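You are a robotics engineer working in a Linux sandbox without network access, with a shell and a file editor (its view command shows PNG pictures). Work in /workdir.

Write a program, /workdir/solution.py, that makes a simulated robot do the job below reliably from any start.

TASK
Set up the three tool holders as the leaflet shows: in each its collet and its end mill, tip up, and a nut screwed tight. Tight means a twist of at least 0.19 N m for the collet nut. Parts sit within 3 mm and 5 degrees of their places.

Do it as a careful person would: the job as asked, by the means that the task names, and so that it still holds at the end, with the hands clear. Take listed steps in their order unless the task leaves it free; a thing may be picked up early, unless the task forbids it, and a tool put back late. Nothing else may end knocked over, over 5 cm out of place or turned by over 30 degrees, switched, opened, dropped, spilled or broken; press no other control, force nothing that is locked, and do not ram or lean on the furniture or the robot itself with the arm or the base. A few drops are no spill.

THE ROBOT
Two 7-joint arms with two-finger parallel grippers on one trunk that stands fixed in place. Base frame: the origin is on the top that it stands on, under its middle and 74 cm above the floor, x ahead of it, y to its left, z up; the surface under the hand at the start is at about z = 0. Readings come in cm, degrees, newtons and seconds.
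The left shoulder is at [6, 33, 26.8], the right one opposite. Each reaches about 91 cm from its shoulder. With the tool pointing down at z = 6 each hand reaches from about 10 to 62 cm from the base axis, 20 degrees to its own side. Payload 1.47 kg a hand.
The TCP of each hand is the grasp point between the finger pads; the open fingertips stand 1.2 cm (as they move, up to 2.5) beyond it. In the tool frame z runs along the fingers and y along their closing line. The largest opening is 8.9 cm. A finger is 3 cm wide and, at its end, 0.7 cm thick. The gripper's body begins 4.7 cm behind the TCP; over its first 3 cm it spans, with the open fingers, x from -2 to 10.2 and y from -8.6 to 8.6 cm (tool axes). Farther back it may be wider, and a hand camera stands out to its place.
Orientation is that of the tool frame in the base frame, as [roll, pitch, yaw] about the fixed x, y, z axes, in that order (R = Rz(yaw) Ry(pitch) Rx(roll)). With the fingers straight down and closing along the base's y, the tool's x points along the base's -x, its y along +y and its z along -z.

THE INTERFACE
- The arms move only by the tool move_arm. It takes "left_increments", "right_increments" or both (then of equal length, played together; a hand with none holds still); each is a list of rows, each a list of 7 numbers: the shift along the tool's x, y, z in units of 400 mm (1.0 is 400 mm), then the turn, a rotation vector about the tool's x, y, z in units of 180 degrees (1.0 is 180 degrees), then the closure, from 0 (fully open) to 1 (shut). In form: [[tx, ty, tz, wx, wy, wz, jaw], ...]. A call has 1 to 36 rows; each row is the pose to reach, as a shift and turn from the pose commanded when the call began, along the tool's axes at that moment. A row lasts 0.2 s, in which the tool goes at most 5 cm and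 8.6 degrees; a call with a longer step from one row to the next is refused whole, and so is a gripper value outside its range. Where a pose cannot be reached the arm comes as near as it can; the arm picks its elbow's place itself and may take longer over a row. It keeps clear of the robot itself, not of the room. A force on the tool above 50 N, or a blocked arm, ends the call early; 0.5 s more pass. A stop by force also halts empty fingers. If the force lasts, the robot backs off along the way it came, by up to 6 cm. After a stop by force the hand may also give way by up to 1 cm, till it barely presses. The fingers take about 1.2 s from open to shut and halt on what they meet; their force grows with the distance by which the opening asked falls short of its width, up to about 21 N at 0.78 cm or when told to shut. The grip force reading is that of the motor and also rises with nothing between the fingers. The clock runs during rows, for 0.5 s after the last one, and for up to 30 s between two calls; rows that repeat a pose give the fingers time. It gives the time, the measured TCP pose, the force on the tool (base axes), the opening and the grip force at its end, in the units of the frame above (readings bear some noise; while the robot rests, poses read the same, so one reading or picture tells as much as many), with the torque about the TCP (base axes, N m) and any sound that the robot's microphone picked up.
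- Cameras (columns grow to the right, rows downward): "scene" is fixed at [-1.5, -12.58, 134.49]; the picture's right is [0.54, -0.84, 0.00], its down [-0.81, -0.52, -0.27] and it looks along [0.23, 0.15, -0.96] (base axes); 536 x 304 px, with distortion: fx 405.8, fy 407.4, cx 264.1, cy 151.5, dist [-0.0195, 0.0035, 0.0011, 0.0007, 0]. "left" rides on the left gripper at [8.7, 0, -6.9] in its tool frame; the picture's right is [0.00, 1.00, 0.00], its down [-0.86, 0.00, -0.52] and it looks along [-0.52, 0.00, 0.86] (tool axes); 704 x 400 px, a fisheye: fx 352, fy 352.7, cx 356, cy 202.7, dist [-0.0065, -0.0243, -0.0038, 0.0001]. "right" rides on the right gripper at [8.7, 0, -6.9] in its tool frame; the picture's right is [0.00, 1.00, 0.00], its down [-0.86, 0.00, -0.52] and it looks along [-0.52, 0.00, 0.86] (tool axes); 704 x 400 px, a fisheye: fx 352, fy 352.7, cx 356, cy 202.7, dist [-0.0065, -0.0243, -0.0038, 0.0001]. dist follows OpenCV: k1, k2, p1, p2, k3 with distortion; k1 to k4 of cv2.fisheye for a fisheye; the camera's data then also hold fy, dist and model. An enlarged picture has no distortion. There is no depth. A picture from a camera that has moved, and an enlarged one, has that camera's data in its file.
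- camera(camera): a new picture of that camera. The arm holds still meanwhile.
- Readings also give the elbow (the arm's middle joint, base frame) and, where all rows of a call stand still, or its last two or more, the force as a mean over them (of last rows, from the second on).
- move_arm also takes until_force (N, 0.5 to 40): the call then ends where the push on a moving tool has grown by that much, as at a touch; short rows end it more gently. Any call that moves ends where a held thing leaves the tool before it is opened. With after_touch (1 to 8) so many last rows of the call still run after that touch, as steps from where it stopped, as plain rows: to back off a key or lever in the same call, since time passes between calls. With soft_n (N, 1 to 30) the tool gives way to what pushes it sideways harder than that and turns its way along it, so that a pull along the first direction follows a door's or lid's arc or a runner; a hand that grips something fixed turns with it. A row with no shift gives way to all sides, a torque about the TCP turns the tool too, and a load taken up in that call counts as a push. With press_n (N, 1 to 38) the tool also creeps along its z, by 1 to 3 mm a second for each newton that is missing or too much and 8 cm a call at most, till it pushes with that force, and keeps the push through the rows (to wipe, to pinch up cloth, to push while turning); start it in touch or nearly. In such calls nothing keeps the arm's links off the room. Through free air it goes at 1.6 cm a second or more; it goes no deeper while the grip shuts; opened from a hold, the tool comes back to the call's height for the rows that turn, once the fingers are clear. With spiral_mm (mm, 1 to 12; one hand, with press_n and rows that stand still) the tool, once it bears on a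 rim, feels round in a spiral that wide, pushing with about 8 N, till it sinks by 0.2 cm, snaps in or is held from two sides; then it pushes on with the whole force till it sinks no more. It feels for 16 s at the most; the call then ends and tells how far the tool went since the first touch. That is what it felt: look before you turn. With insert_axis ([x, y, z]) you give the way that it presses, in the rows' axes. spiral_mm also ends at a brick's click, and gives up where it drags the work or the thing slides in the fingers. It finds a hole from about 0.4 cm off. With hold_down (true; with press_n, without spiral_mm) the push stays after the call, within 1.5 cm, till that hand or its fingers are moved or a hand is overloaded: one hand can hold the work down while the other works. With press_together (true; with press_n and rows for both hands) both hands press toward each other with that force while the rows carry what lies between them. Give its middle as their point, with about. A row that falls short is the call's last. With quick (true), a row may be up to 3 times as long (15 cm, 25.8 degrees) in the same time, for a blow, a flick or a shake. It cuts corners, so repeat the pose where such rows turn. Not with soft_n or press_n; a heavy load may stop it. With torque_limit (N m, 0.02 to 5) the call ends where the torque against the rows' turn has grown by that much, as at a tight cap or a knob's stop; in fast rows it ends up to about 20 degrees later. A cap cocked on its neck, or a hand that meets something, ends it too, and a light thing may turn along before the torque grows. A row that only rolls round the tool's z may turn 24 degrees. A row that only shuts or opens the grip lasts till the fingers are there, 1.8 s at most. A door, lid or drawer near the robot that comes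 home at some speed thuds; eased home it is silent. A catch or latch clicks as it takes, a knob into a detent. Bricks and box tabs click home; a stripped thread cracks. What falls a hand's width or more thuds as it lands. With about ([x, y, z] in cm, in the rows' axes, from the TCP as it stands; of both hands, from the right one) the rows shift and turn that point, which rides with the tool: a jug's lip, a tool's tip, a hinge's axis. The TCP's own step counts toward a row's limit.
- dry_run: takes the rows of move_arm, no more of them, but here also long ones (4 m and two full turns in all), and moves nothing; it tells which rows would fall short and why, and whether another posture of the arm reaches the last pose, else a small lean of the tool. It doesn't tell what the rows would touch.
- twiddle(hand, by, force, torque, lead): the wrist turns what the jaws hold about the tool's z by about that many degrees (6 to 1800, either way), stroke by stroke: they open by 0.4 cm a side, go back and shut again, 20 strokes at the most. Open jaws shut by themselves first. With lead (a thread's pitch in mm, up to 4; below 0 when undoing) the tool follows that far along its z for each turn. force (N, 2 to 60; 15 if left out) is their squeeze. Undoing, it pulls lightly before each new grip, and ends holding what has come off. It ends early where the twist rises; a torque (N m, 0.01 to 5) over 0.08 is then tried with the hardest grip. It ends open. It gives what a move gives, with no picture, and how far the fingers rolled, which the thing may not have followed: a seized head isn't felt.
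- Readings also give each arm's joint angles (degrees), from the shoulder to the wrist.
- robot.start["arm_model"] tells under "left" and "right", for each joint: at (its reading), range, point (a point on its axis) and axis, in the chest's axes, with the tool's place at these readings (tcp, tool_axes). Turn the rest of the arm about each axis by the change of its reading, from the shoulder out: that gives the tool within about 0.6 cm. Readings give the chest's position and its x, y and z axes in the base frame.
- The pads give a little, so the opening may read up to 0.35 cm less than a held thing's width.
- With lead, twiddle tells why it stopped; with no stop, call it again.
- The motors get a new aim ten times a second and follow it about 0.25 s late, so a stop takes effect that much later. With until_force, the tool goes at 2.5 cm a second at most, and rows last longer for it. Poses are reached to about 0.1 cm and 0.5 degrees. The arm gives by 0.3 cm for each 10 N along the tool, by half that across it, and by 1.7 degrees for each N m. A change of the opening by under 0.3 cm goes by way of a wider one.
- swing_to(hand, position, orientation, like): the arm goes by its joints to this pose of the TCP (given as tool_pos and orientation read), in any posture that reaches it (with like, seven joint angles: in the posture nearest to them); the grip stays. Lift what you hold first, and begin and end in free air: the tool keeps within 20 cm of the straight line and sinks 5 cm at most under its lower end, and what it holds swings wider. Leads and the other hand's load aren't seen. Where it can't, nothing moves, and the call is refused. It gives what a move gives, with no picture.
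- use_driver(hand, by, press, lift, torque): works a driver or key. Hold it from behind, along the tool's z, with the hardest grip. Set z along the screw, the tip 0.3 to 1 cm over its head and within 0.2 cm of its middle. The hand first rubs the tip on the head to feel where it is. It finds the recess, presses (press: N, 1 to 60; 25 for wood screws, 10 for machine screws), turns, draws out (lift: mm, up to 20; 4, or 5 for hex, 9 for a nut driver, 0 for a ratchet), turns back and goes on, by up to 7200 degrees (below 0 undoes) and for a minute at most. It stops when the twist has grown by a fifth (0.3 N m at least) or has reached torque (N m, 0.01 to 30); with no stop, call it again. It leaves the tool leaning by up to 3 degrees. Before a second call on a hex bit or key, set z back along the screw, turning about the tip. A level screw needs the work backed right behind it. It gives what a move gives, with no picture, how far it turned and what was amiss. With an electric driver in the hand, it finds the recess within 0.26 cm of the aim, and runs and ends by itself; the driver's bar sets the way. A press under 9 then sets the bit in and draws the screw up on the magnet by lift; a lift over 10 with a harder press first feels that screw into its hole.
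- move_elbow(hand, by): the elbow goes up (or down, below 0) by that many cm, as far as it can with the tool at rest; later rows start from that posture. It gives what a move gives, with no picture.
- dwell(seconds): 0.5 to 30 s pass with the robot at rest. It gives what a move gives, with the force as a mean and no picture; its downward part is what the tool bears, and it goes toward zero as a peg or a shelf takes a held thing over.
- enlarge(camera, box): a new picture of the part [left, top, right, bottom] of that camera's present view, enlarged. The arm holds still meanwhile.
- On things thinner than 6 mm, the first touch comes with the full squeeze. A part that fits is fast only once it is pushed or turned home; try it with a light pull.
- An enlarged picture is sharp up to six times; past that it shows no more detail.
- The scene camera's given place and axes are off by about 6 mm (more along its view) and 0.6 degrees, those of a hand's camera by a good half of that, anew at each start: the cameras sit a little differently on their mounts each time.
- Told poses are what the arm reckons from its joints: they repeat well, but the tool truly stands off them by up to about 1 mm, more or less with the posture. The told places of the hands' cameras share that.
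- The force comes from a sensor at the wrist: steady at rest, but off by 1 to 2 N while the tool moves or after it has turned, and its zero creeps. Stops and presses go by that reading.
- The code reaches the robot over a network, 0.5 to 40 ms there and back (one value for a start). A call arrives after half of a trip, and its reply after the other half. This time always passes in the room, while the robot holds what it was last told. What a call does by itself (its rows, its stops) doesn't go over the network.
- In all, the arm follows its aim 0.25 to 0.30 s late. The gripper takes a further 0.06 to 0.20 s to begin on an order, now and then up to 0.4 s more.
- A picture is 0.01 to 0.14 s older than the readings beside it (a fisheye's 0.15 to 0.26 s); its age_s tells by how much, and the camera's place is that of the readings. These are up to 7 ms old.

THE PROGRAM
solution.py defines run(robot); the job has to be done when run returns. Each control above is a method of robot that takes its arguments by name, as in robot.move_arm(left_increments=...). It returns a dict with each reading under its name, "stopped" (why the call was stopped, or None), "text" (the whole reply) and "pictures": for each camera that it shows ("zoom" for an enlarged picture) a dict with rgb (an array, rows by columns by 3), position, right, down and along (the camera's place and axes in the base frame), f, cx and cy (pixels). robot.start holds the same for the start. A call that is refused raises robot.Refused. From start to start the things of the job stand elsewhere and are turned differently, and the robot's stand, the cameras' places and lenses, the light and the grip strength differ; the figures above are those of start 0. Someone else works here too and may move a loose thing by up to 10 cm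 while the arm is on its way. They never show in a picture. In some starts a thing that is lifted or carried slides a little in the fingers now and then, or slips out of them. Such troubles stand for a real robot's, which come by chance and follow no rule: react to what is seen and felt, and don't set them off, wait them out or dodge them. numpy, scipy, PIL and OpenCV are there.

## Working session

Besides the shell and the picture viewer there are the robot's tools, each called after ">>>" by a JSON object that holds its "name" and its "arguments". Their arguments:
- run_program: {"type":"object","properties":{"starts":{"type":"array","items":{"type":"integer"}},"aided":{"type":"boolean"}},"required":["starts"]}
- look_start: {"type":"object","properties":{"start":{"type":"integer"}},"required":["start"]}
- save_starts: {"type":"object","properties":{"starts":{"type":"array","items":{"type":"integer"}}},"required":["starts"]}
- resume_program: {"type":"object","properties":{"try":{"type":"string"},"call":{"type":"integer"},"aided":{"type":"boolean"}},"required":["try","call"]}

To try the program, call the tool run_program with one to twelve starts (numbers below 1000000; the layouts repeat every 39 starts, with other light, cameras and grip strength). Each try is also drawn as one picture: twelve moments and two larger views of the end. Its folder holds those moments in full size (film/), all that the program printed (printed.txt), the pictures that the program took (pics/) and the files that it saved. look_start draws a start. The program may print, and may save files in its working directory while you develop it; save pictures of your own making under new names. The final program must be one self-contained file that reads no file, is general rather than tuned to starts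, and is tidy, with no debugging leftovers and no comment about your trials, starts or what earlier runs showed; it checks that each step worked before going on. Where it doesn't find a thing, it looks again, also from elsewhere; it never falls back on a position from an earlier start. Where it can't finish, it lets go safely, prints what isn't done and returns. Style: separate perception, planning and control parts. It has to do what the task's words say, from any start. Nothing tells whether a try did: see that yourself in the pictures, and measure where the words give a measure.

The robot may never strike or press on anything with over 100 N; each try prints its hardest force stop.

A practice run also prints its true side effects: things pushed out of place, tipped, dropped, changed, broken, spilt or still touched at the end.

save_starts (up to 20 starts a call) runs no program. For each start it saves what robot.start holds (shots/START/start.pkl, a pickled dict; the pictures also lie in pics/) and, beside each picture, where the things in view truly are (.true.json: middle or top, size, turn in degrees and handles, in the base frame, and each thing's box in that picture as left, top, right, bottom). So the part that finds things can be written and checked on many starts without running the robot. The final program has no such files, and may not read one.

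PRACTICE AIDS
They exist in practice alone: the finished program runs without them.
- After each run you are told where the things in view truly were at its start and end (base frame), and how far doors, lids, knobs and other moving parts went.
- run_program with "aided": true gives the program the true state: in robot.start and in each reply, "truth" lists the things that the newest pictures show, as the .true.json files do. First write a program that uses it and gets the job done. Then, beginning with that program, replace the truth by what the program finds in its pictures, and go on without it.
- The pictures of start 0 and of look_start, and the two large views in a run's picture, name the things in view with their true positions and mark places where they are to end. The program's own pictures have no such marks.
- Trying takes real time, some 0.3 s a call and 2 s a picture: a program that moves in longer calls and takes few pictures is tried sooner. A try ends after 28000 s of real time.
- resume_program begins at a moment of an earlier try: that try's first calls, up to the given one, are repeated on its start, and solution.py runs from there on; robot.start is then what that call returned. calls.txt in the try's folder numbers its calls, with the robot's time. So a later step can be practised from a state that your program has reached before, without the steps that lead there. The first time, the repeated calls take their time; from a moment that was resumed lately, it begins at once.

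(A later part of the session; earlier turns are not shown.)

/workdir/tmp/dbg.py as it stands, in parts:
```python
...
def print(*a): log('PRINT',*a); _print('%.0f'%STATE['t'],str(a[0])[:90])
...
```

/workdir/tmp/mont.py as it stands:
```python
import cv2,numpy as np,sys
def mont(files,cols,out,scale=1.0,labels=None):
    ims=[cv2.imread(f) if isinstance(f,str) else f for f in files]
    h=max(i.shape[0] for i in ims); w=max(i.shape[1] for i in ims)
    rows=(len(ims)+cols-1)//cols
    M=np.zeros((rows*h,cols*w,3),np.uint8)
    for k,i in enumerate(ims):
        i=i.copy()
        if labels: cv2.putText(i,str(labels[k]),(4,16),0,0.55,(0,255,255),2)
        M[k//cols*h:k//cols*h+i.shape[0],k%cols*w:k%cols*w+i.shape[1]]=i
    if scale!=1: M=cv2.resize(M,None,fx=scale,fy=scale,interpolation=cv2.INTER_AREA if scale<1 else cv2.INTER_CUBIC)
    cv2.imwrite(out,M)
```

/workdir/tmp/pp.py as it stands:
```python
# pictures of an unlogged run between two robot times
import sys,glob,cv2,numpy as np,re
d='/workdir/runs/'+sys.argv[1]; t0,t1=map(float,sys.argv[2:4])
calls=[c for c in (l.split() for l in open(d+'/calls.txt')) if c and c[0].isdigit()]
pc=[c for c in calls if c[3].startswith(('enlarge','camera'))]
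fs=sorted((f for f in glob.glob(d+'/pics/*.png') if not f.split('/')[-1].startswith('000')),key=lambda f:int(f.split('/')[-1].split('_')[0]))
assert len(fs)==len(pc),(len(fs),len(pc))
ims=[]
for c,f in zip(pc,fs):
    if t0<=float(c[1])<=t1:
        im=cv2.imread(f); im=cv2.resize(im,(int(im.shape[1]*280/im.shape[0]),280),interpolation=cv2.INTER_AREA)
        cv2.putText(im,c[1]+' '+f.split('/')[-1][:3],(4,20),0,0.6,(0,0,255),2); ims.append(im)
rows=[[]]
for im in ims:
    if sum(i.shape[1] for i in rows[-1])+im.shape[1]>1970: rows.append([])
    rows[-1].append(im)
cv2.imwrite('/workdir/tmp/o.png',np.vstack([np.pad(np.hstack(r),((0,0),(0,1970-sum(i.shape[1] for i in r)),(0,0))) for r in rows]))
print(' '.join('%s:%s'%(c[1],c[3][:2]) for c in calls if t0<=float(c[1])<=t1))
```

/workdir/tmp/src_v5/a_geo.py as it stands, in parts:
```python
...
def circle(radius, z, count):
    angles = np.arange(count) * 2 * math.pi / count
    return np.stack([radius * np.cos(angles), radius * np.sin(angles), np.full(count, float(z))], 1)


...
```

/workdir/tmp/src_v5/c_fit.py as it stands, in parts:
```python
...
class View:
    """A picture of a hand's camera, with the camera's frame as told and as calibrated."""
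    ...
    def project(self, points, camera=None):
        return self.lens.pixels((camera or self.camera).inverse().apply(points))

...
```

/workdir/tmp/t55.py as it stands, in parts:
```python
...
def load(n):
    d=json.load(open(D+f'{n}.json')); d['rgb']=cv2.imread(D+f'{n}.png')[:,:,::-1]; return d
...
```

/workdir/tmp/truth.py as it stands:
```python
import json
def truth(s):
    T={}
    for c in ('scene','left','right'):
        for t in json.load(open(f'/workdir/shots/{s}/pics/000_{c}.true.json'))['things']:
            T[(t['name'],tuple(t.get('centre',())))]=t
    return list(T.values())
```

View /workdir/runs/031_start236/film.png

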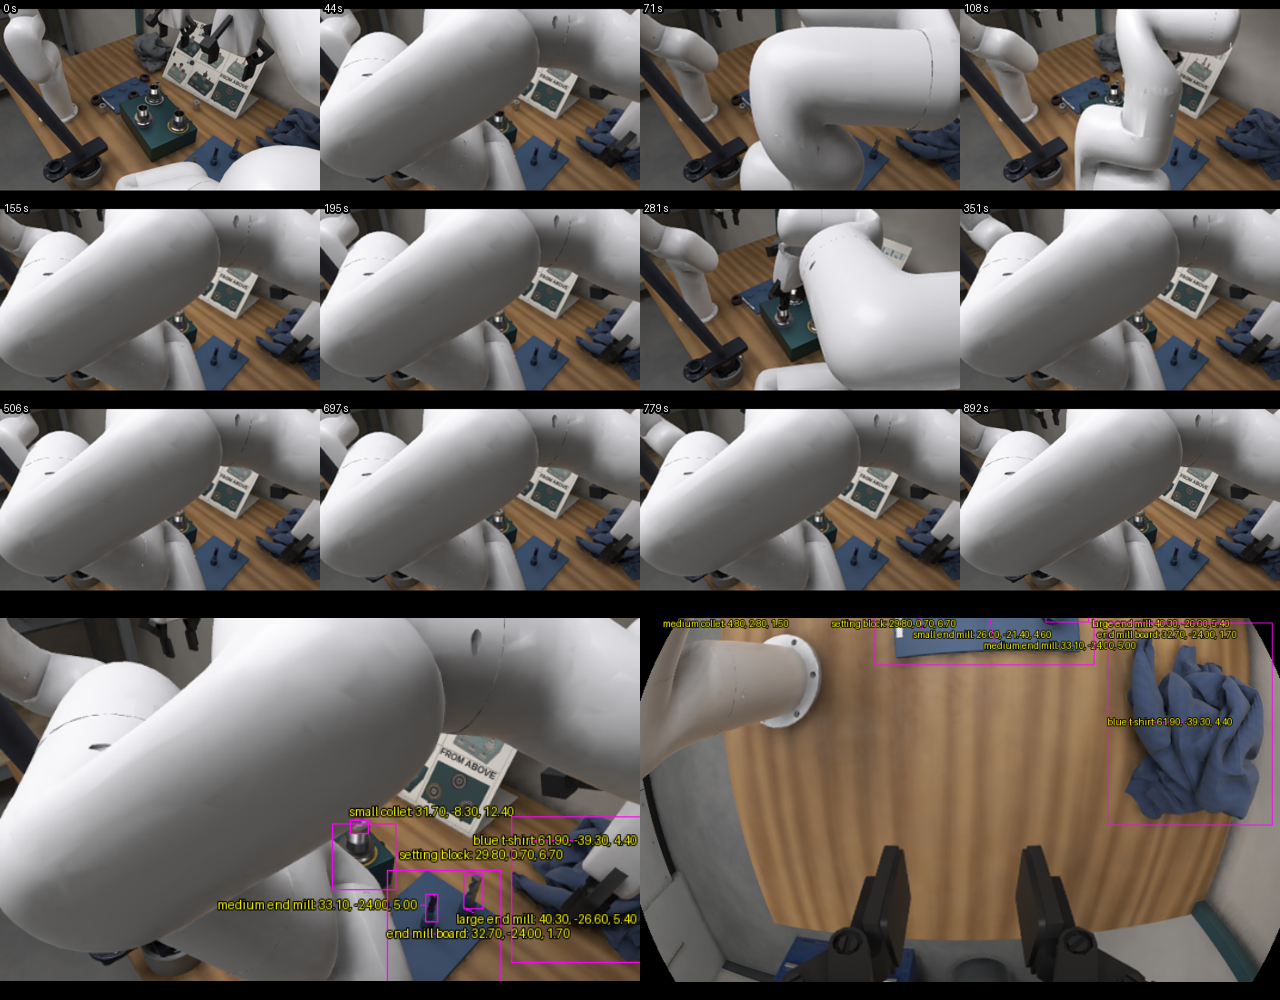

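View /workdir/tmp/o_ends.png

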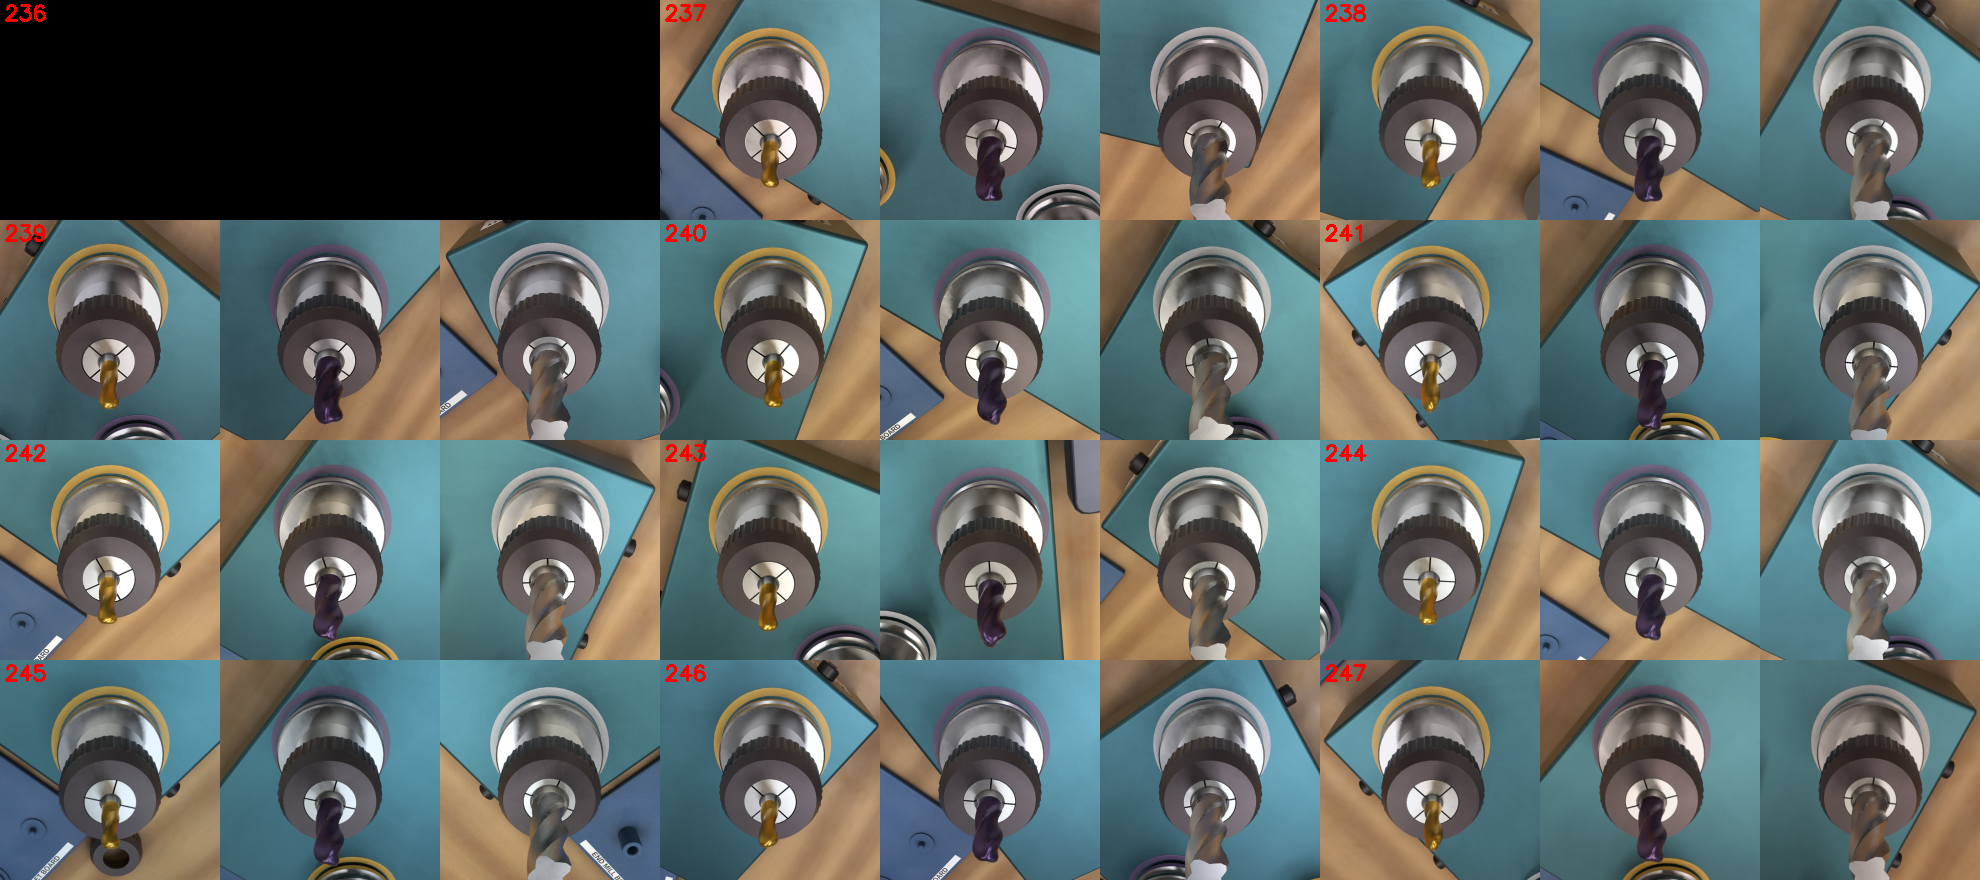

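```bash
cd /workdir; python tmp/pp.py 031_start236 160 209
```

```text
160.1:mo 161.2:dw 161.2:en 161.5:ca 164.1:mo 164.1:en 165.2:mo 167.5:mo 169.1:mo 170.8:mo 172.8:mo 174.3:mo 175.4:dw 175.4:ca 178.3:sw 179.4:dw 179.4:en 185.0:sw 186.1:dw 186.1:ca 188.4:sw 189.5:dw 189.5:ca 191.2:sw 192.3:dw 192.3:ca 194.4:sw 195.5:dw 195.5:ca 198.1:sw 199.2:dw 199.2:ca 202.0:sw 203.1:dw 203.1:ca 204.5:sw 205.6:dw 205.6:ca 207.2:sw 208.3:dw 208.4:ca 208.7:en
```

View /workdir/tmp/o.png

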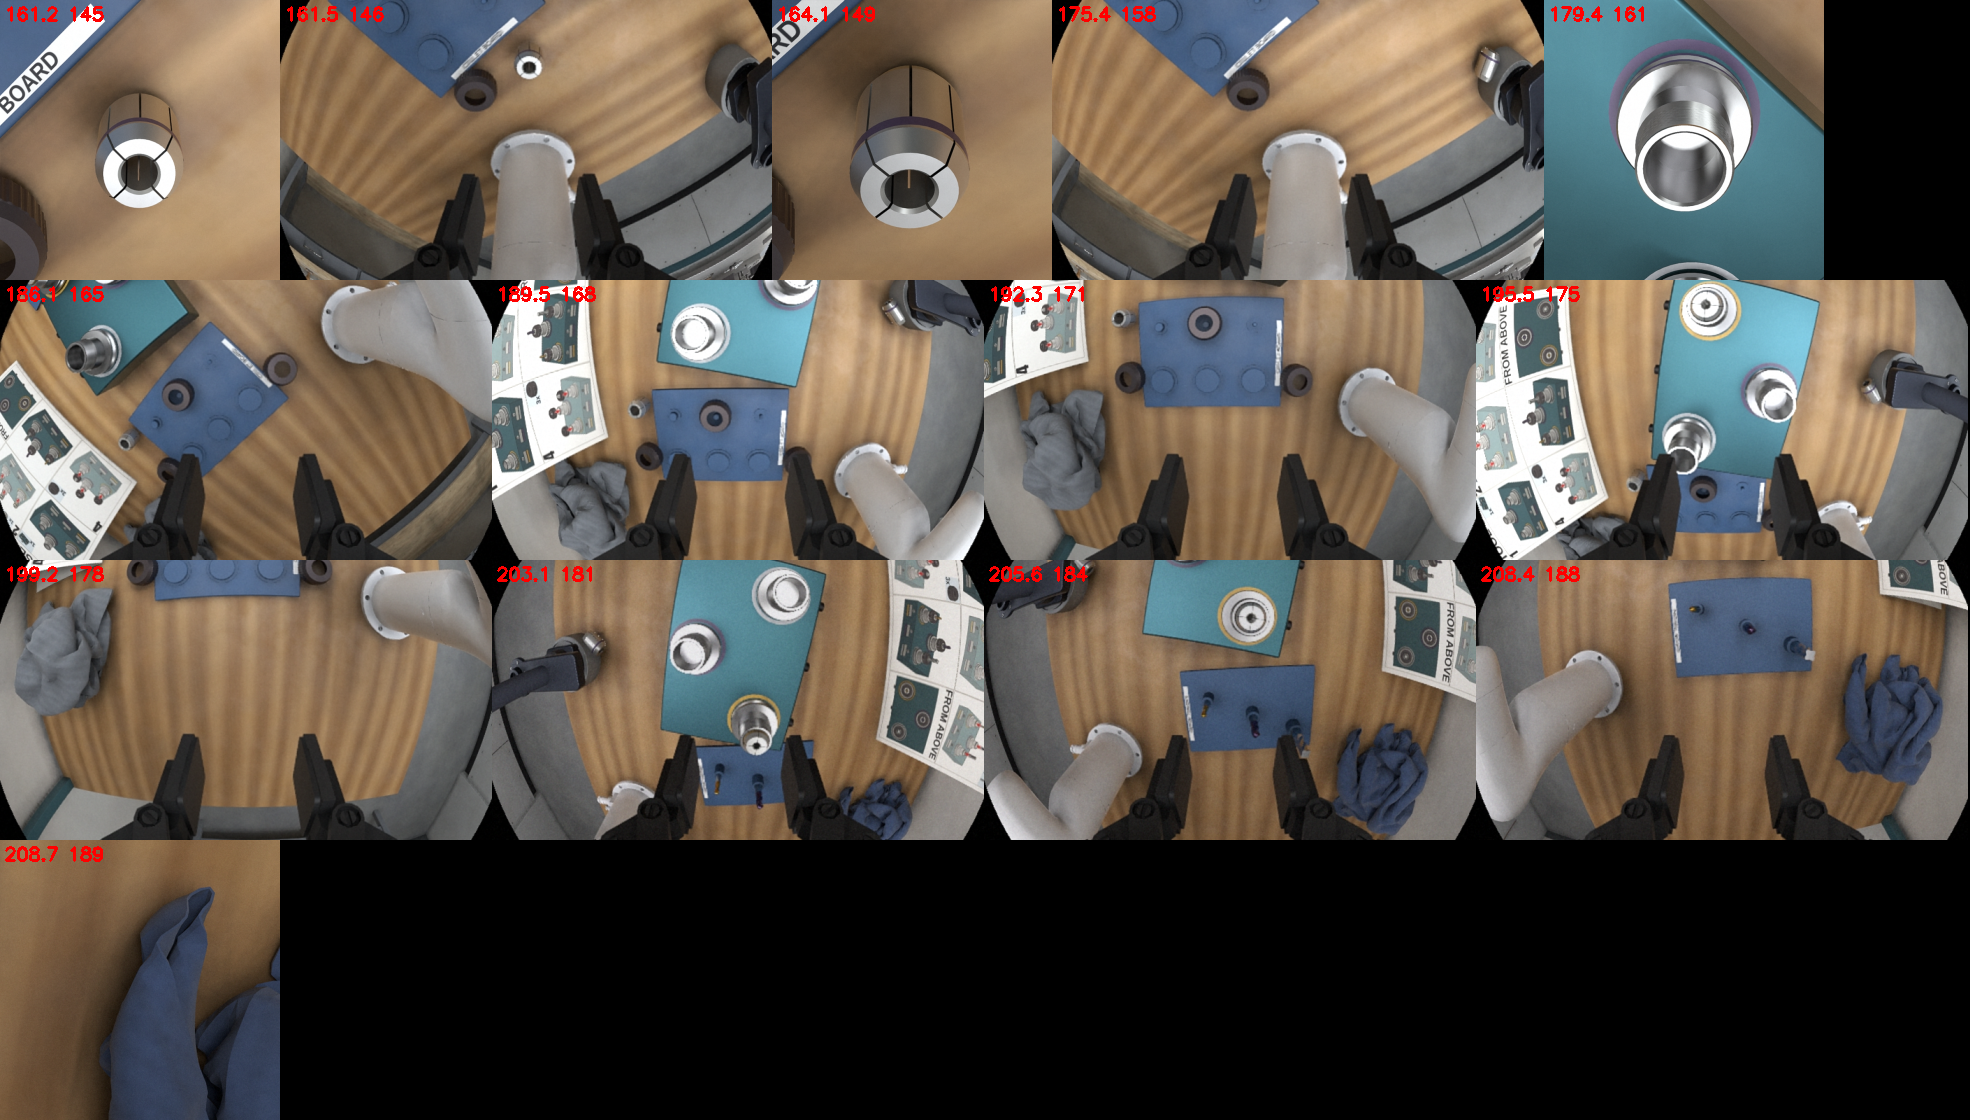

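```bash
cd /workdir; ls -t tmp | head -60 | tr '\n' ' '; echo; ls shots | tr '\n' ' '; echo; cat tmp/dbg.py; cat runs/031_start236/pics/175_*.json; python - <<'EOF'
import cv2,numpy as np,glob
d='/workdir/runs/031_start236/pics/'
ims=[]
for n,box in ((175,(520,50,704,220)),(181,(0,60,184,230)),(158,(540,20,704,190))):
    f=glob.glob(d+f'{n}_*.png')[0]; im=cv2.imread(f)[box[1]:box[3],box[0]:box[2]]
    ims.append(cv2.resize(im,None,fx=3.2,fy=3.2,interpolation=cv2.INTER_CUBIC))
cv2.imwrite('/workdir/tmp/o.png',np.hstack(ims))
EOF
```

```text
o.png o_ends.png solution_029.py src_v5 t55.py t54.py e56.py t53.py d_old.py e55.py t52.py pp.py ends.py solution_028.py e54.py t51.py t50.py e53.py dbg.py solution_026.py e52.py all.py e51.py e50.py src_v4 _all.py b.txt a.txt t44.py t43.py near1.txt block2.txt drop_near_1_77.pkl drop_near_1_75.pkl drop_block_2_63.pkl drop_block_2_60.pkl drop_near_1_60.pkl drop_block_2_44.pkl t42.py drop_block_2_20.pkl drop_block_2_13.pkl drop_block_2_7.pkl drop_near_1_12.pkl drop_near_1_2.pkl t26.py t41.py t40.py o1.png t39.py t38.py t37.py t36.py t35.py e1.py tints.pkl t34.py src_v3 t33.py t32.py only.py 
0 1 10 11 12 13 14 15 16 17 18 19 2 20 21 22 23 24 25 26 27 28 29 3 30 31 32 33 34 35 36 37 38 39 4 5 6 7 8 9 


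# ---------------- debugging harness (not part of the solution)
import pickle, time, traceback
np.set_printoptions(suppress=True,precision=2,linewidth=200)
LOG=open('log.txt','w'); STATE={'t':0,'truth':[],'n':0,'tag':''}
_print=print
def log(*a): _print('%6.1f'%STATE['t'],*a,file=LOG,flush=True)
def print(*a): log('PRINT',*a); _print('%.0f'%STATE['t'],str(a[0])[:90])
SEEN={}
READ={}
def watch(rep):
    READ.update({k:v for k,v in rep.items() if k.endswith(('tool_pos','finger_force'))})
    for t in rep.get('truth') or []:
        if 'centre' not in t: continue
        c=np.array(t['centre']); old=SEEN.setdefault(t['name'],[])
        if any(np.linalg.norm(c-o)<.45 for o in old): continue
        if any(np.linalg.norm(c-READ[h+'_tool_pos'])<7 and READ[h+'_finger_force']>5 for h in('left','right')): continue
        if len(old)>=(3 if t['name']=='collet nut' else 1) and not(c[2]>12 and t.get('tilt',0)<1): log('TRUTH',t['name'],'now',c,'t',t.get('tilt'),'before',old[-3:])
        old.append(c)
class Spy:
    def __init__(s,r): s._r=r; s.start=r.start; s.Refused=r.Refused
    def __getattr__(s,n):
        def f(**k):
            rep=getattr(s._r,n)(**k); STATE['t']=rep.get('time_s',STATE['t']); STATE['rep']=rep
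            if rep.get('truth'): STATE['truth']=rep['truth']
            watch(rep)
            extra=[l for l in rep.get('text','').split('\n') if l and ('reach' in l or not l.startswith(('left_','right_','left ','right ','chest','time_s','stopped: None')))]
            extra=[e for e in extra if not e.startswith('stops so far')]
            if n not in('camera','enlarge') and (rep.get('stopped') or extra):
                h=k.get('hand') or ('left' if 'left_increments' in k else 'right')
                log('   ',n,h,rep[h+'_tool_pos'],'F',rep[h+'_force'],'w',rep[h+'_gripper_width'],str(rep.get('stopped'))[:110],[e[:260] for e in extra if not e.startswith('stopped')])
            return rep
        return f
_v=Hand._view
def _view(self,picture):
    STATE['n']+=1; name='v%03d'%STATE['n']
    cv2.imwrite(name+'.jpg',picture['rgb'][:,:,::-1],[1,97])
    pickle.dump({**{k:v for k,v in picture.items() if k!='rgb'},'width':self.width,'q':self.q,'he':self.mount_error,'side':self.side,'held':self.held and (self.held.p,self.held.R),'kind':self.kind and self.kind.name,'truth':STATE['truth']},open(name+'.pkl','wb'))
    return _v(self,picture)
Hand._view=_view
def near(p):
    T=[t for t in STATE['truth'] if 'centre' in t and t['name'].endswith(('collet','nut','mill'))]
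    if not T: return ''
    t=min(T,key=lambda t:np.linalg.norm(p-t['centre'])); return '| true %s d=%s t%s'%(t['name'],p-t['centre'],t['tilt'])
def P(part): return '%s %s t%.1f m%.2f %s'%(part.kind.name,part.middle,part.pose.tilt,part.match,near(part.middle))
def wrap(owner,name,show=None,enter=None):
    g=globals(); f=getattr(owner,name) if owner else g[name]
    def w(*a,**k):
        if enter: log(name,enter(*a))
        t=time.process_time(); r=f(*a,**k)
        if show: log('  ',name,'v%03d'%STATE['n'],'%.1fs'%(time.process_time()-t),show(r,*a))
        return r
    setattr(owner,name,w) if owner else g.__setitem__(name,w)
wrap(None,'recognise',lambda r,g,spot,*a:P(r[0])+' ev%.2f spot%s x%d'%(r[1],spot,len(g)))
wrap(None,'locate_loose',lambda r,*a:P(r))
_st=shines_through
def shines_through(*a):
    r=_st(*a); STATE['oe']=r; return r
wrap(None,'has_mill',lambda r,*a:'%s %.2f'%(r,STATE['oe']))
wrap(None,'locate_held',lambda r,v,k,e:'%s ax%s m%.2f change %s %s'%(r[0].p,r[0].axis,r[1],r[0].p-e.p,near((v.tool*r[0]).at(k.shape.height/2))))
wrap(None,'locate_fitted',lambda r,v,k,st,*a:'%s %s t%.1f m%.2f %s'%(k.name,r.pose.p-st[0][1].p,r.pose.tilt,r.match,near(r.middle)) if r else k.name+' none '+near(st[0][1].at(6)))
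_loc=locate
def locate(views,shape,guess,*a):
    r=_loc(views,shape,guess,*a)
    if shape is HOLDER: log('   holder v%03d'%STATE['n'],r[0].p,'moved',r[0].p-guess.p,'m%.2f'%r[1])
    return r
wrap(None,'fit_mount',lambda r,*a:'%s %s deg %s'%(r[0][:3],np.degrees(r[0][3:]),r[1].p))
wrap(Scout,'survey',lambda r,s:'block %s %.0f boards %s holders %s'%(s.bench.block.p,s.bench.block.yaw,[b and (b.p,round(b.yaw)) for b in(s.bench.collet_board,s.bench.mill_board)],{k:v.p for k,v in s.bench.holders.items()}))
def M(m,job,*a):
    if m is None:
        B=job.bench; T=lambda p:p and (p.p,p.R)
        pickle.dump(dict(block=T(B.block),cb=T(B.collet_board),mb=T(B.mill_board),holders={k:T(v) for k,v in B.holders.items()},sockets=B.sockets,fitted={k:len(v) for k,v in B.fitted.items()},parts=[(p.kind.name,T(p.pose),p.in_socket) for p in B.parts],bare=B.bare,backdrop=(B.backdrop.y,B.backdrop.front),ask=(a[0].name,a[1])),open('none%d.pkl'%STATE['t'],'wb'))
        return 'NONE'
    part=m.part; g=m.grip
    return '%s %s %s gt%s fr%.1f o%.1f c%.1f+%.1f+%.1f q%s q%s'%('left' if m.arm is job.crew.hands[0].arm else 'right',P(part),'->%s t%.0f'%(m.place.p,m.place.tilt) if m.place else '','END' if is_endwise(g.held) else round(math.degrees(math.atan2(-g.held.axis[0],-g.held.axis[2]))),free_length(part.kind,g.held),g.opening,g.cost,m.pick.cost,m.put.cost,np.degrees(m.pick.q).round(),np.degrees(m.put.q).round())
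wrap(Job,'plan',M)
wrap(Job,'fit',None,lambda s,k,z:k.name+' '+z)
wrap(Job,'tighten',None,lambda s,z:z)
for n in('insert','set_down','put_back'): wrap(Job,n,None,lambda s,h,*a:'%s w%.2f'%(h.side,h.width))
wrap(Hand,'let_go',None,lambda h,*a:'foot %s F%s'%(h.held and (h.pose*h.held).p,STATE['rep'].get(h.side+'_force')))
wrap(Hand,'feel_in',None,lambda h:'')
wrap(Scout,'inspect',None,lambda s,k:k.name)
wrap(Scout,'review',None,lambda s,h,*a:'%s %s v%03d'%(h.side,h.pose.p.round(),STATE['n']+1))
_run=run
def run(robot):
    watch(robot.start)
    try: _run(Spy(robot))
    except Exception: log(traceback.format_exc()); _print('CRASH',traceback.format_exc()[-150:])
    log('end')
wrap(Hand,'screw',lambda r,h,*a:'q%s yaw %.0f'%(np.degrees(h.q).round(),h.pose.yaw),lambda h,*a:'q%s yaw %.0f lim %s'%(np.degrees(h.q).round(),h.pose.yaw,np.degrees(h.arm.limits[6]).round()))
{"position": [30.08, -5.98, 38.0], "right": [-1.0, 0.0035, 0.0024], "down": [0.0041, 0.932, 0.3624], "along": [-0.0009, 0.3624, -0.932], "f": 352.0, "cx": 356.0, "cy": 202.7, "fy": 352.7, "dist": [-0.0065, -0.0243, -0.0038, 0.0001], "model": "fisheye", "age_s": 0.182}
```

View /workdir/tmp/o.png

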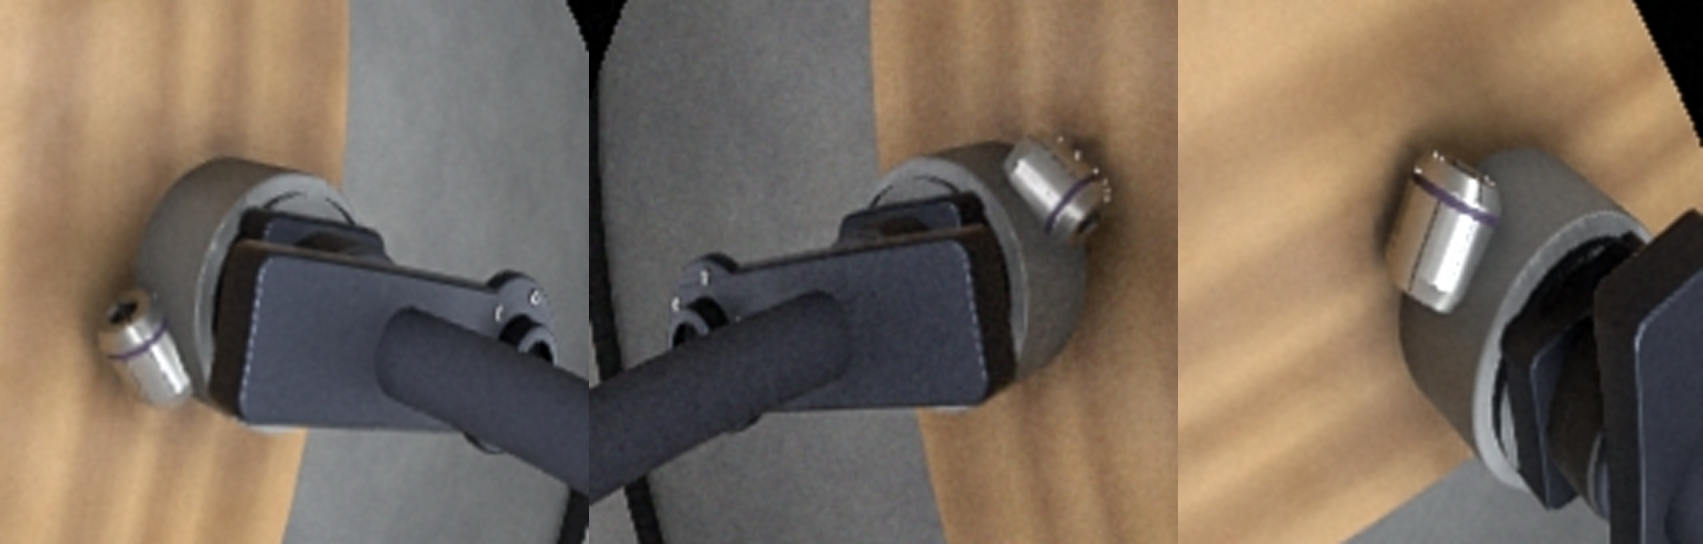

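```bash
cd /workdir; cat tmp/t41.py | head -70; echo ------; cat tmp/t42.py | head -40; tail -5 tmp/near1.txt | cut -c1-200; cat tmp/all.py | head -5; nproc
```

```text
exec(open('/workdir/tmp/t30.py').read().split("if __name__")[0])
n=0
for d in sorted(glob.glob('/workdir/runs/02[1234]_*')):
    B=bench(d); L=open(d+'/log.txt').read().split('\n')
    for i,l in enumerate(L):
        m=re.search(r'PRINT (.*): it has slipped',l)
        if not m: continue
        name=m[1].replace('nut','collet nut'); t=float(l[:7])
        c=[x for x in L[max(0,i-6):i+60] if 'TRUTH '+name in x and abs(float(x[:7])-t)<60]
        if not c: print(d[-11:],name,'?'); continue
        x=min(c,key=lambda x:abs(float(x[:7])-t)); p=np.array(re.search(r'now \[(.*?)\] t (\d+)',x)[1].split(),float); tilt=re.search(r'\] t (\d+)',x)[1]
        blk=B.footprints()[0].outside(p)
        print(d[-11:],name,p,'t'+tilt,'block %.1f'%blk,'holder %.1f'%min(np.linalg.norm((h.p-p)[:2]) for h in B.holders.values()))
------
# draw the failed random drops from above
import sys; args=sys.argv[1:]; sys.argv=sys.argv[:1]
exec(open('/workdir/tmp/t12.py').read())
def load_drop(f):
    s,name,size,p,R,parts,fit=pickle.load(open(f,'rb')); B=bench(s)
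    B.parts=[Part(KINDS[n],Pose(a,b),1,k) for n,a,b,k in parts]; B.fitted={z:steps(z)[:n] for z,n in fit.items()}
    return B,B.parts[-1],size
def top(B,part,label):
    c=part.middle; g=np.stack(np.meshgrid(np.linspace(c[1]+20,c[1]-20,320),np.linspace(c[0]+20,c[0]-20,320)),-1)[...,::-1]; P=np.dstack([g,np.zeros(g.shape[:2])])
    h=np.zeros(P.shape[:2])
    for so in B.solids(part)+[Solid(b,20,radius=4.5) for b in B.bases]+[Solid(np.zeros(3),12,radius=5)]: h=np.maximum(h,(so.outside(P)<0)*(so.top+1))
    h[B.backdrop.distance(P)<0]=20
    im=cv2.cvtColor((255-h*11).clip(0,255).astype(np.uint8),cv2.COLOR_GRAY2BGR); sh=part.kind.shape
    px=lambda q:np.round(np.stack([(c[1]+20-q[...,1])*8,(c[0]+20-q[...,0])*8],-1)).astype(np.int32)
    cv2.fillConvexPoly(im,cv2.convexHull(px(part.pose.apply(np.concatenate([circle(sh.radius,z,24) for z in(0,sh.height)])))),(0,0,255)); cv2.circle(im,tuple(map(int,px(part.pose.at(sh.height)))),3,(0,200,0),-1)
    cv2.putText(im,label,(3,14),0,.45,(255,0,0),1); im[-1]=0; im[:,-1]=0; return im
if __name__=='__main__' and args:
    ims=[]
    for f in args:
        B,part,size=load_drop(f); ims.append(top(B,part,'%s %s t%.0f %s'%(f[5:-4],part.kind.name,part.pose.tilt,part.middle[:2].round())))
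    ims+=[ims[0]*0]*(-len(ims)%5); cv2.imwrite('/workdir/tmp/o.png',np.vstack([np.hstack(ims[i:i+5]) for i in range(0,len(ims),5)]))
12 32 medium end mill blk2.1 [ 33.2 -11.7   0.6] ax [0.3 1.  0. ] gap1.5 9s NONE
60 12 nut blk12.6 [ 9.6 24.1  2.5] ax [ 0.8 -0.6  0. ] gap1.3 20s NONE
75 16 nut blk3.2 [17.7 20.2  1.1] ax [-0.  0. -1.] gap0.7 15s NONE
77 26 small end mill blk20.6 [ 25.6 -29.2   1.2] ax [0.6 0.8 0. ] gap1.5 4s NONE
100 95 [ 0 57 40  3]
import itertools
import math
from contextlib import suppress
from dataclasses import dataclass, field, replace
from functools import cached_property
2
```

```bash
cd /workdir; cat tmp/t12.py; echo -----; cat tmp/t26.py; echo ----; python tmp/t41.py 2>&1 | tail -30
```

```text
exec(open('/workdir/tmp/lib.py').read()); exec(open('/workdir/tmp/simbench.py').read())
import time
st=start(0); A={k:Arm(st,k) for k in('left','right')}
W={k:Pathfinder(a,Room([],Backdrop(),[]),hand_points(8.88)).posture([stations(a)[0][-1]]) for k,a in A.items()}
O={'left':A['right'].bulk(W['right']),'right':A['left'].bulk(W['left'])}
def S(m):
    g=m.grip; k=m.part.kind
    return f"{'L' if m.arm is A['left'] else 'R'} {k.name[:8]} ({m.part.middle[0]:.0f},{m.part.middle[1]:.0f}) t{m.part.pose.tilt:.0f} {'->%.0f '%m.place.tilt if m.place else ''}gt{math.degrees(math.asin(-g.held.axis[0])):.0f} fr{free_length(k,g.held):.1f} o{g.opening-2*k.shape.radius:.1f} c{g.cost:.1f}+{m.pick.cost:.1f}+{m.put.cost:.1f}"
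def bench(s):
    B=true_bench(s)
    B.bare=(B.backdrop.distance(PLAN)>0)&(PLAN[...,0]>0)&(np.abs(PLAN[...,1])<55)
    for so in B.solids(): B.bare&=so.outside(PLAN)>0
    return B
def mv(B,parts,size): return best_move([MovePlanner(B,A[h],O[h],p,size,[]) for p in parts for h in sorted(A,key=lambda h:np.linalg.norm(A[h].shoulder-p.middle))])
if __name__=='__main__' and len(sys.argv)>1:
  for s in map(int,sys.argv[1:]):
    B=bench(s); t0=time.time(); out=[]
    for k,size in [(K[z],z) for K in (COLLETS,MILLS) for z in SIZES]+[(NUT,z) for z in SIZES]:
        for step in range(3):
            if not B.loose(k): break
            m=mv(B,B.loose(k),size)
            if m is None: out.append(f'{k.name} NONE'); break
            B.forget(m.part)
            if m.cost>4.2 or m.place or step: out.append(S(m))
            if not m.place: break
            B.parts.append(Part(k,m.place,1))
        B.fitted[size].append(k)
    if out: print(s,'%.0fs'%(time.time()-t0),' | '.join(out),flush=True)
-----
# random drops: can the planner get the part home?
a=sys.argv if 'sys' in dir() else None
import sys; args=sys.argv[1:]; sys.argv=sys.argv[:1]
exec(open('/workdir/tmp/t12.py').read())
rng=np.random.default_rng(int(args[0])); res=[]
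for n in range(int(args[1])):
    s=int(rng.integers(39)); B=bench(s); size=SIZES[rng.integers(3)]; j=rng.integers(3); k=steps(size)[j]
    if not B.loose(k): continue
    for z in SIZES:
        B.fitted[z]=steps(z)[:j+(SIZES.index(z)<SIZES.index(size))]
    old=B.loose(k)[0]; B.forget(old)
    for z in SIZES:
        for f in B.fitted[z]:
            if B.loose(f): B.forget(B.loose(f)[0])
    sh=k.shape
    for t in range(500):
        mid=(old.middle+rng.normal(0,7,3)) if args[2]=='near' else B.holders[size].p+rng.normal(0,6,3); mid[2]=0
        tilt=90 if j==1 else rng.choice([90,90,90,0,180] if j==0 else [0,180,180,90])
        ax=heading(rng.uniform(0,360))*math.sin(math.radians(tilt))+UP*math.cos(math.radians(tilt))
        p=Pose.along(mid-ax*sh.height/2,ax); p=p.shifted(UP*(B.floor(mid)-p.p[2]-sh.span(ax)[0]))
        pts=p.apply(np.concatenate([circle(sh.radius,z,12) for z in np.linspace(.1,sh.height-.1,6)]))
        if Room(B.solids(),B.backdrop,[(b,b+20*UP,5) for b in B.bases]).distance(pts[None]).min()>-.02 and mid[0]>3: break
    part=Part(k,p,1); B.parts.append(part); out=[]; t0=time.time(); ok=False
    gap=Room([x for x in B.solids(part) if x.top>B.floor(mid)+1],B.backdrop,[]).distance(pts[None]).min()
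    for step in range(4):
        m=mv(B,[part],size)
        if m is None: out.append('NONE'); break
        B.forget(part); out.append(S(m)+(' END' if is_endwise(m.grip.held) else ''))
        if not m.place: ok=True; break
        part=Part(k,m.place,1); B.parts.append(part)
    res.append((ok,len(out)))
    if not ok: pickle.dump((s,k.name,size,p.p,p.R,[(q.kind.name,q.pose.p,q.pose.R,q.in_socket) for q in B.parts],{z:len(v) for z,v in B.fitted.items()}),open('/workdir/tmp/drop_%s_%s_%d.pkl'%(args[2],args[0],n),'wb'))
    if not ok or len(out)>3: print(n,s,k.name,'blk%.1f'%B.footprints()[0].outside(mid),p.at(sh.height/2).round(1),'ax',ax.round(1),'gap%.1f'%gap,'%.0fs'%(time.time()-t0),' | '.join(out),flush=True)
print(len(res),sum(r[0] for r in res),np.bincount([r[1] for r in res]))
----
/021_start8 collet nut ?
/021_start8 collet nut ?
/021_start8 collet nut [19.  26.9  1.1] t0 block 21.4 holder 27.1
/021_start8 collet nut [19.8 22.5  1.1] t0 block 16.9 holder 22.7
/021_start8 collet nut ?
022_start13 medium collet [43.6 31.5  1.5] t90 block 27.6 holder 34.6
022_start14 collet nut [18.5 11.4  1.1] t180 block 7.6 holder 14.2
022_start15 large collet ?
022_start16 medium collet [48.6 38.9  1.5] t90 block 24.4 holder 36.6
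022_start16 medium collet [53.7 32.3  2.1] t0 block 23.8 holder 33.9
022_start17 large collet [49.7  6.9  2.1] t0 block 6.9 holder 12.4
022_start17 large collet [49.7  6.9  2.1] t0 block 6.9 holder 12.4
022_start17 medium end mill ?
022_start19 medium collet [17.5 10.9  1.7] t89 block 12.2 holder 17.6
022_start20 medium collet ?
022_start20 collet nut ?
022_start20 collet nut ?
022_start21 collet nut [35.6 28.7  1.1] t0 block 26.6 holder 38.0
022_start21 collet nut [34.2  2.2  1.1] t0 block 3.2 holder 14.0
022_start23 collet nut [31.3 23.9  1.9] t0 block 11.0 holder 15.8
022_start23 collet nut [31.3 23.9  1.9] t0 block 11.0 holder 15.8
023_start13 medium collet [53.8  5.7  1.5] t90 block 11.1 holder 21.5
024_start24 medium end mill [41.5 -8.4  1.1] t93 block 7.4 holder 13.7
024_start27 small collet [25.4 44.1  2.1] t0 block 36.9 holder 42.1
024_start27 medium collet [42.7 21.7  1.5] t90 block 19.3 holder 32.1
024_start27 medium collet [26.  48.1  1.5] t90 block 40.9 holder 46.1
024_start27 large collet ?
024_start27 large collet ?
024_start27 collet nut [20.5 -9.   8.5] t180 block -8.9 holder 6.0
024_start32 large end mill [ 33.2 -24.4   5.4] t0 block 6.6 holder 18.6
```

```bash
cd /workdir; cat tmp/lib.py | head -20; cat > tmp/t60.py <<'EOF'
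exec(open('/workdir/tmp/lib.py').read())
import json
d='/workdir/runs/031_start236/pics/'
def V(n):
    f=glob.glob(d+f'{n}_*.png')[0]; p=json.load(open(f[:-3]+'json')); p['rgb']=cv2.imread(f)[:,:,::-1]; return View(p)
a,b,c=V(175),V(181),V(158)
def tri(pa,pb):
    pa=np.array(pa)/3.2+[520,50]; pb=(np.array(pb)-[589,0])/3.2+[0,60]
    r=least_squares(lambda x:np.r_[a.project(x)-pa,b.project(x)-pb],[5,0,8]); return r.x.round(1),r.fun.round(1)
for pa,pb in (((265,258),(985,400)),((245,420),(962,228)),((236,243),(1010,380)),((213,395),(990,213)),((243,208),(975,405))): print(tri(pa,pb))
ims=[]
for v,box in ((a,(520,50,704,220)),(b,(0,60,184,230)),(c,(540,20,704,190))):
    im=cv2.resize(v.rgb[box[1]:box[3],box[0]:box[2],::-1].astype(np.uint8),None,fx=3.2,fy=3.2,interpolation=cv2.INTER_CUBIC)
    for pts,col in ((circle(4.6,0,60),(0,255,0)),(circle(4.6,4.5,60),(0,255,255)),(circle(5,0,60)+[-1,0,0],(0,0,255))):
        for p in (v.project(pts)+.5-box[:2])*3.2: cv2.circle(im,tuple(map(int,p)),1,col,-1)
    ims.append(im)
cv2.imwrite('/workdir/tmp/o.png',np.hstack(ims))
EOF
python tmp/t60.py
```

```text
import glob,sys,pickle,os
_src=''.join(open(f).read() for f in sorted(glob.glob('/workdir/src/*.py')))
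open('/workdir/tmp/_all.py','w').write(_src)
exec(compile(_src,'/workdir/tmp/_all.py','exec'))
sys.path.insert(0,'/workdir/tmp')
from cam import load,start
from mont import mont
def draw(view,items,flip=True):
    im=np.ascontiguousarray(view.rgb[:,:,::-1].clip(0,255).astype(np.uint8))
    for shape,pose in items:
        l,px,n=edge_samples(view,view.camera,shape,pose,0.12,[i for i in items if i[0] is not shape])
        if not len(l): continue
        o=edge_offsets(view,px,n,2)
        for p,k in zip(px,o): cv2.circle(im,(int(p[0]*16),int(p[1]*16)),20,(0,255,0) if abs(k)<1.2 else (0,0,255),-1,cv2.LINE_AA,4)
    return cv2.rotate(im,cv2.ROTATE_180) if flip else im
def grid(r,step):
    g=np.arange(-r,r+1e-6,step); return np.array([[x,y,0] for x in g for y in g])
from truth import truth
def vload(f,he=np.zeros(6)):
    p=load(f); v=View(p,he,p.get('width',p.get('read',{}).get('x'))); v.extra=p.get('extra'); v.name=f; return v
(array([ 7.4, -2.6, 11.2]), array([-2.4, -0.3, -2.4,  0.5]))
(array([ 6.7,  2.5, 10.4]), array([-3.8, -0.7, -3.7,  0.5]))
(array([ 6.9, -2.7,  9. ]), array([-2.2, -0.2, -2.2,  0.4]))
(array([6. , 2.6, 7.7]), array([-2.7, -0.4, -2.6,  0.3]))
(array([ 5. , -3.8,  7.8]), array([ 3.4,  0.3,  3.4, -0.7]))
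```

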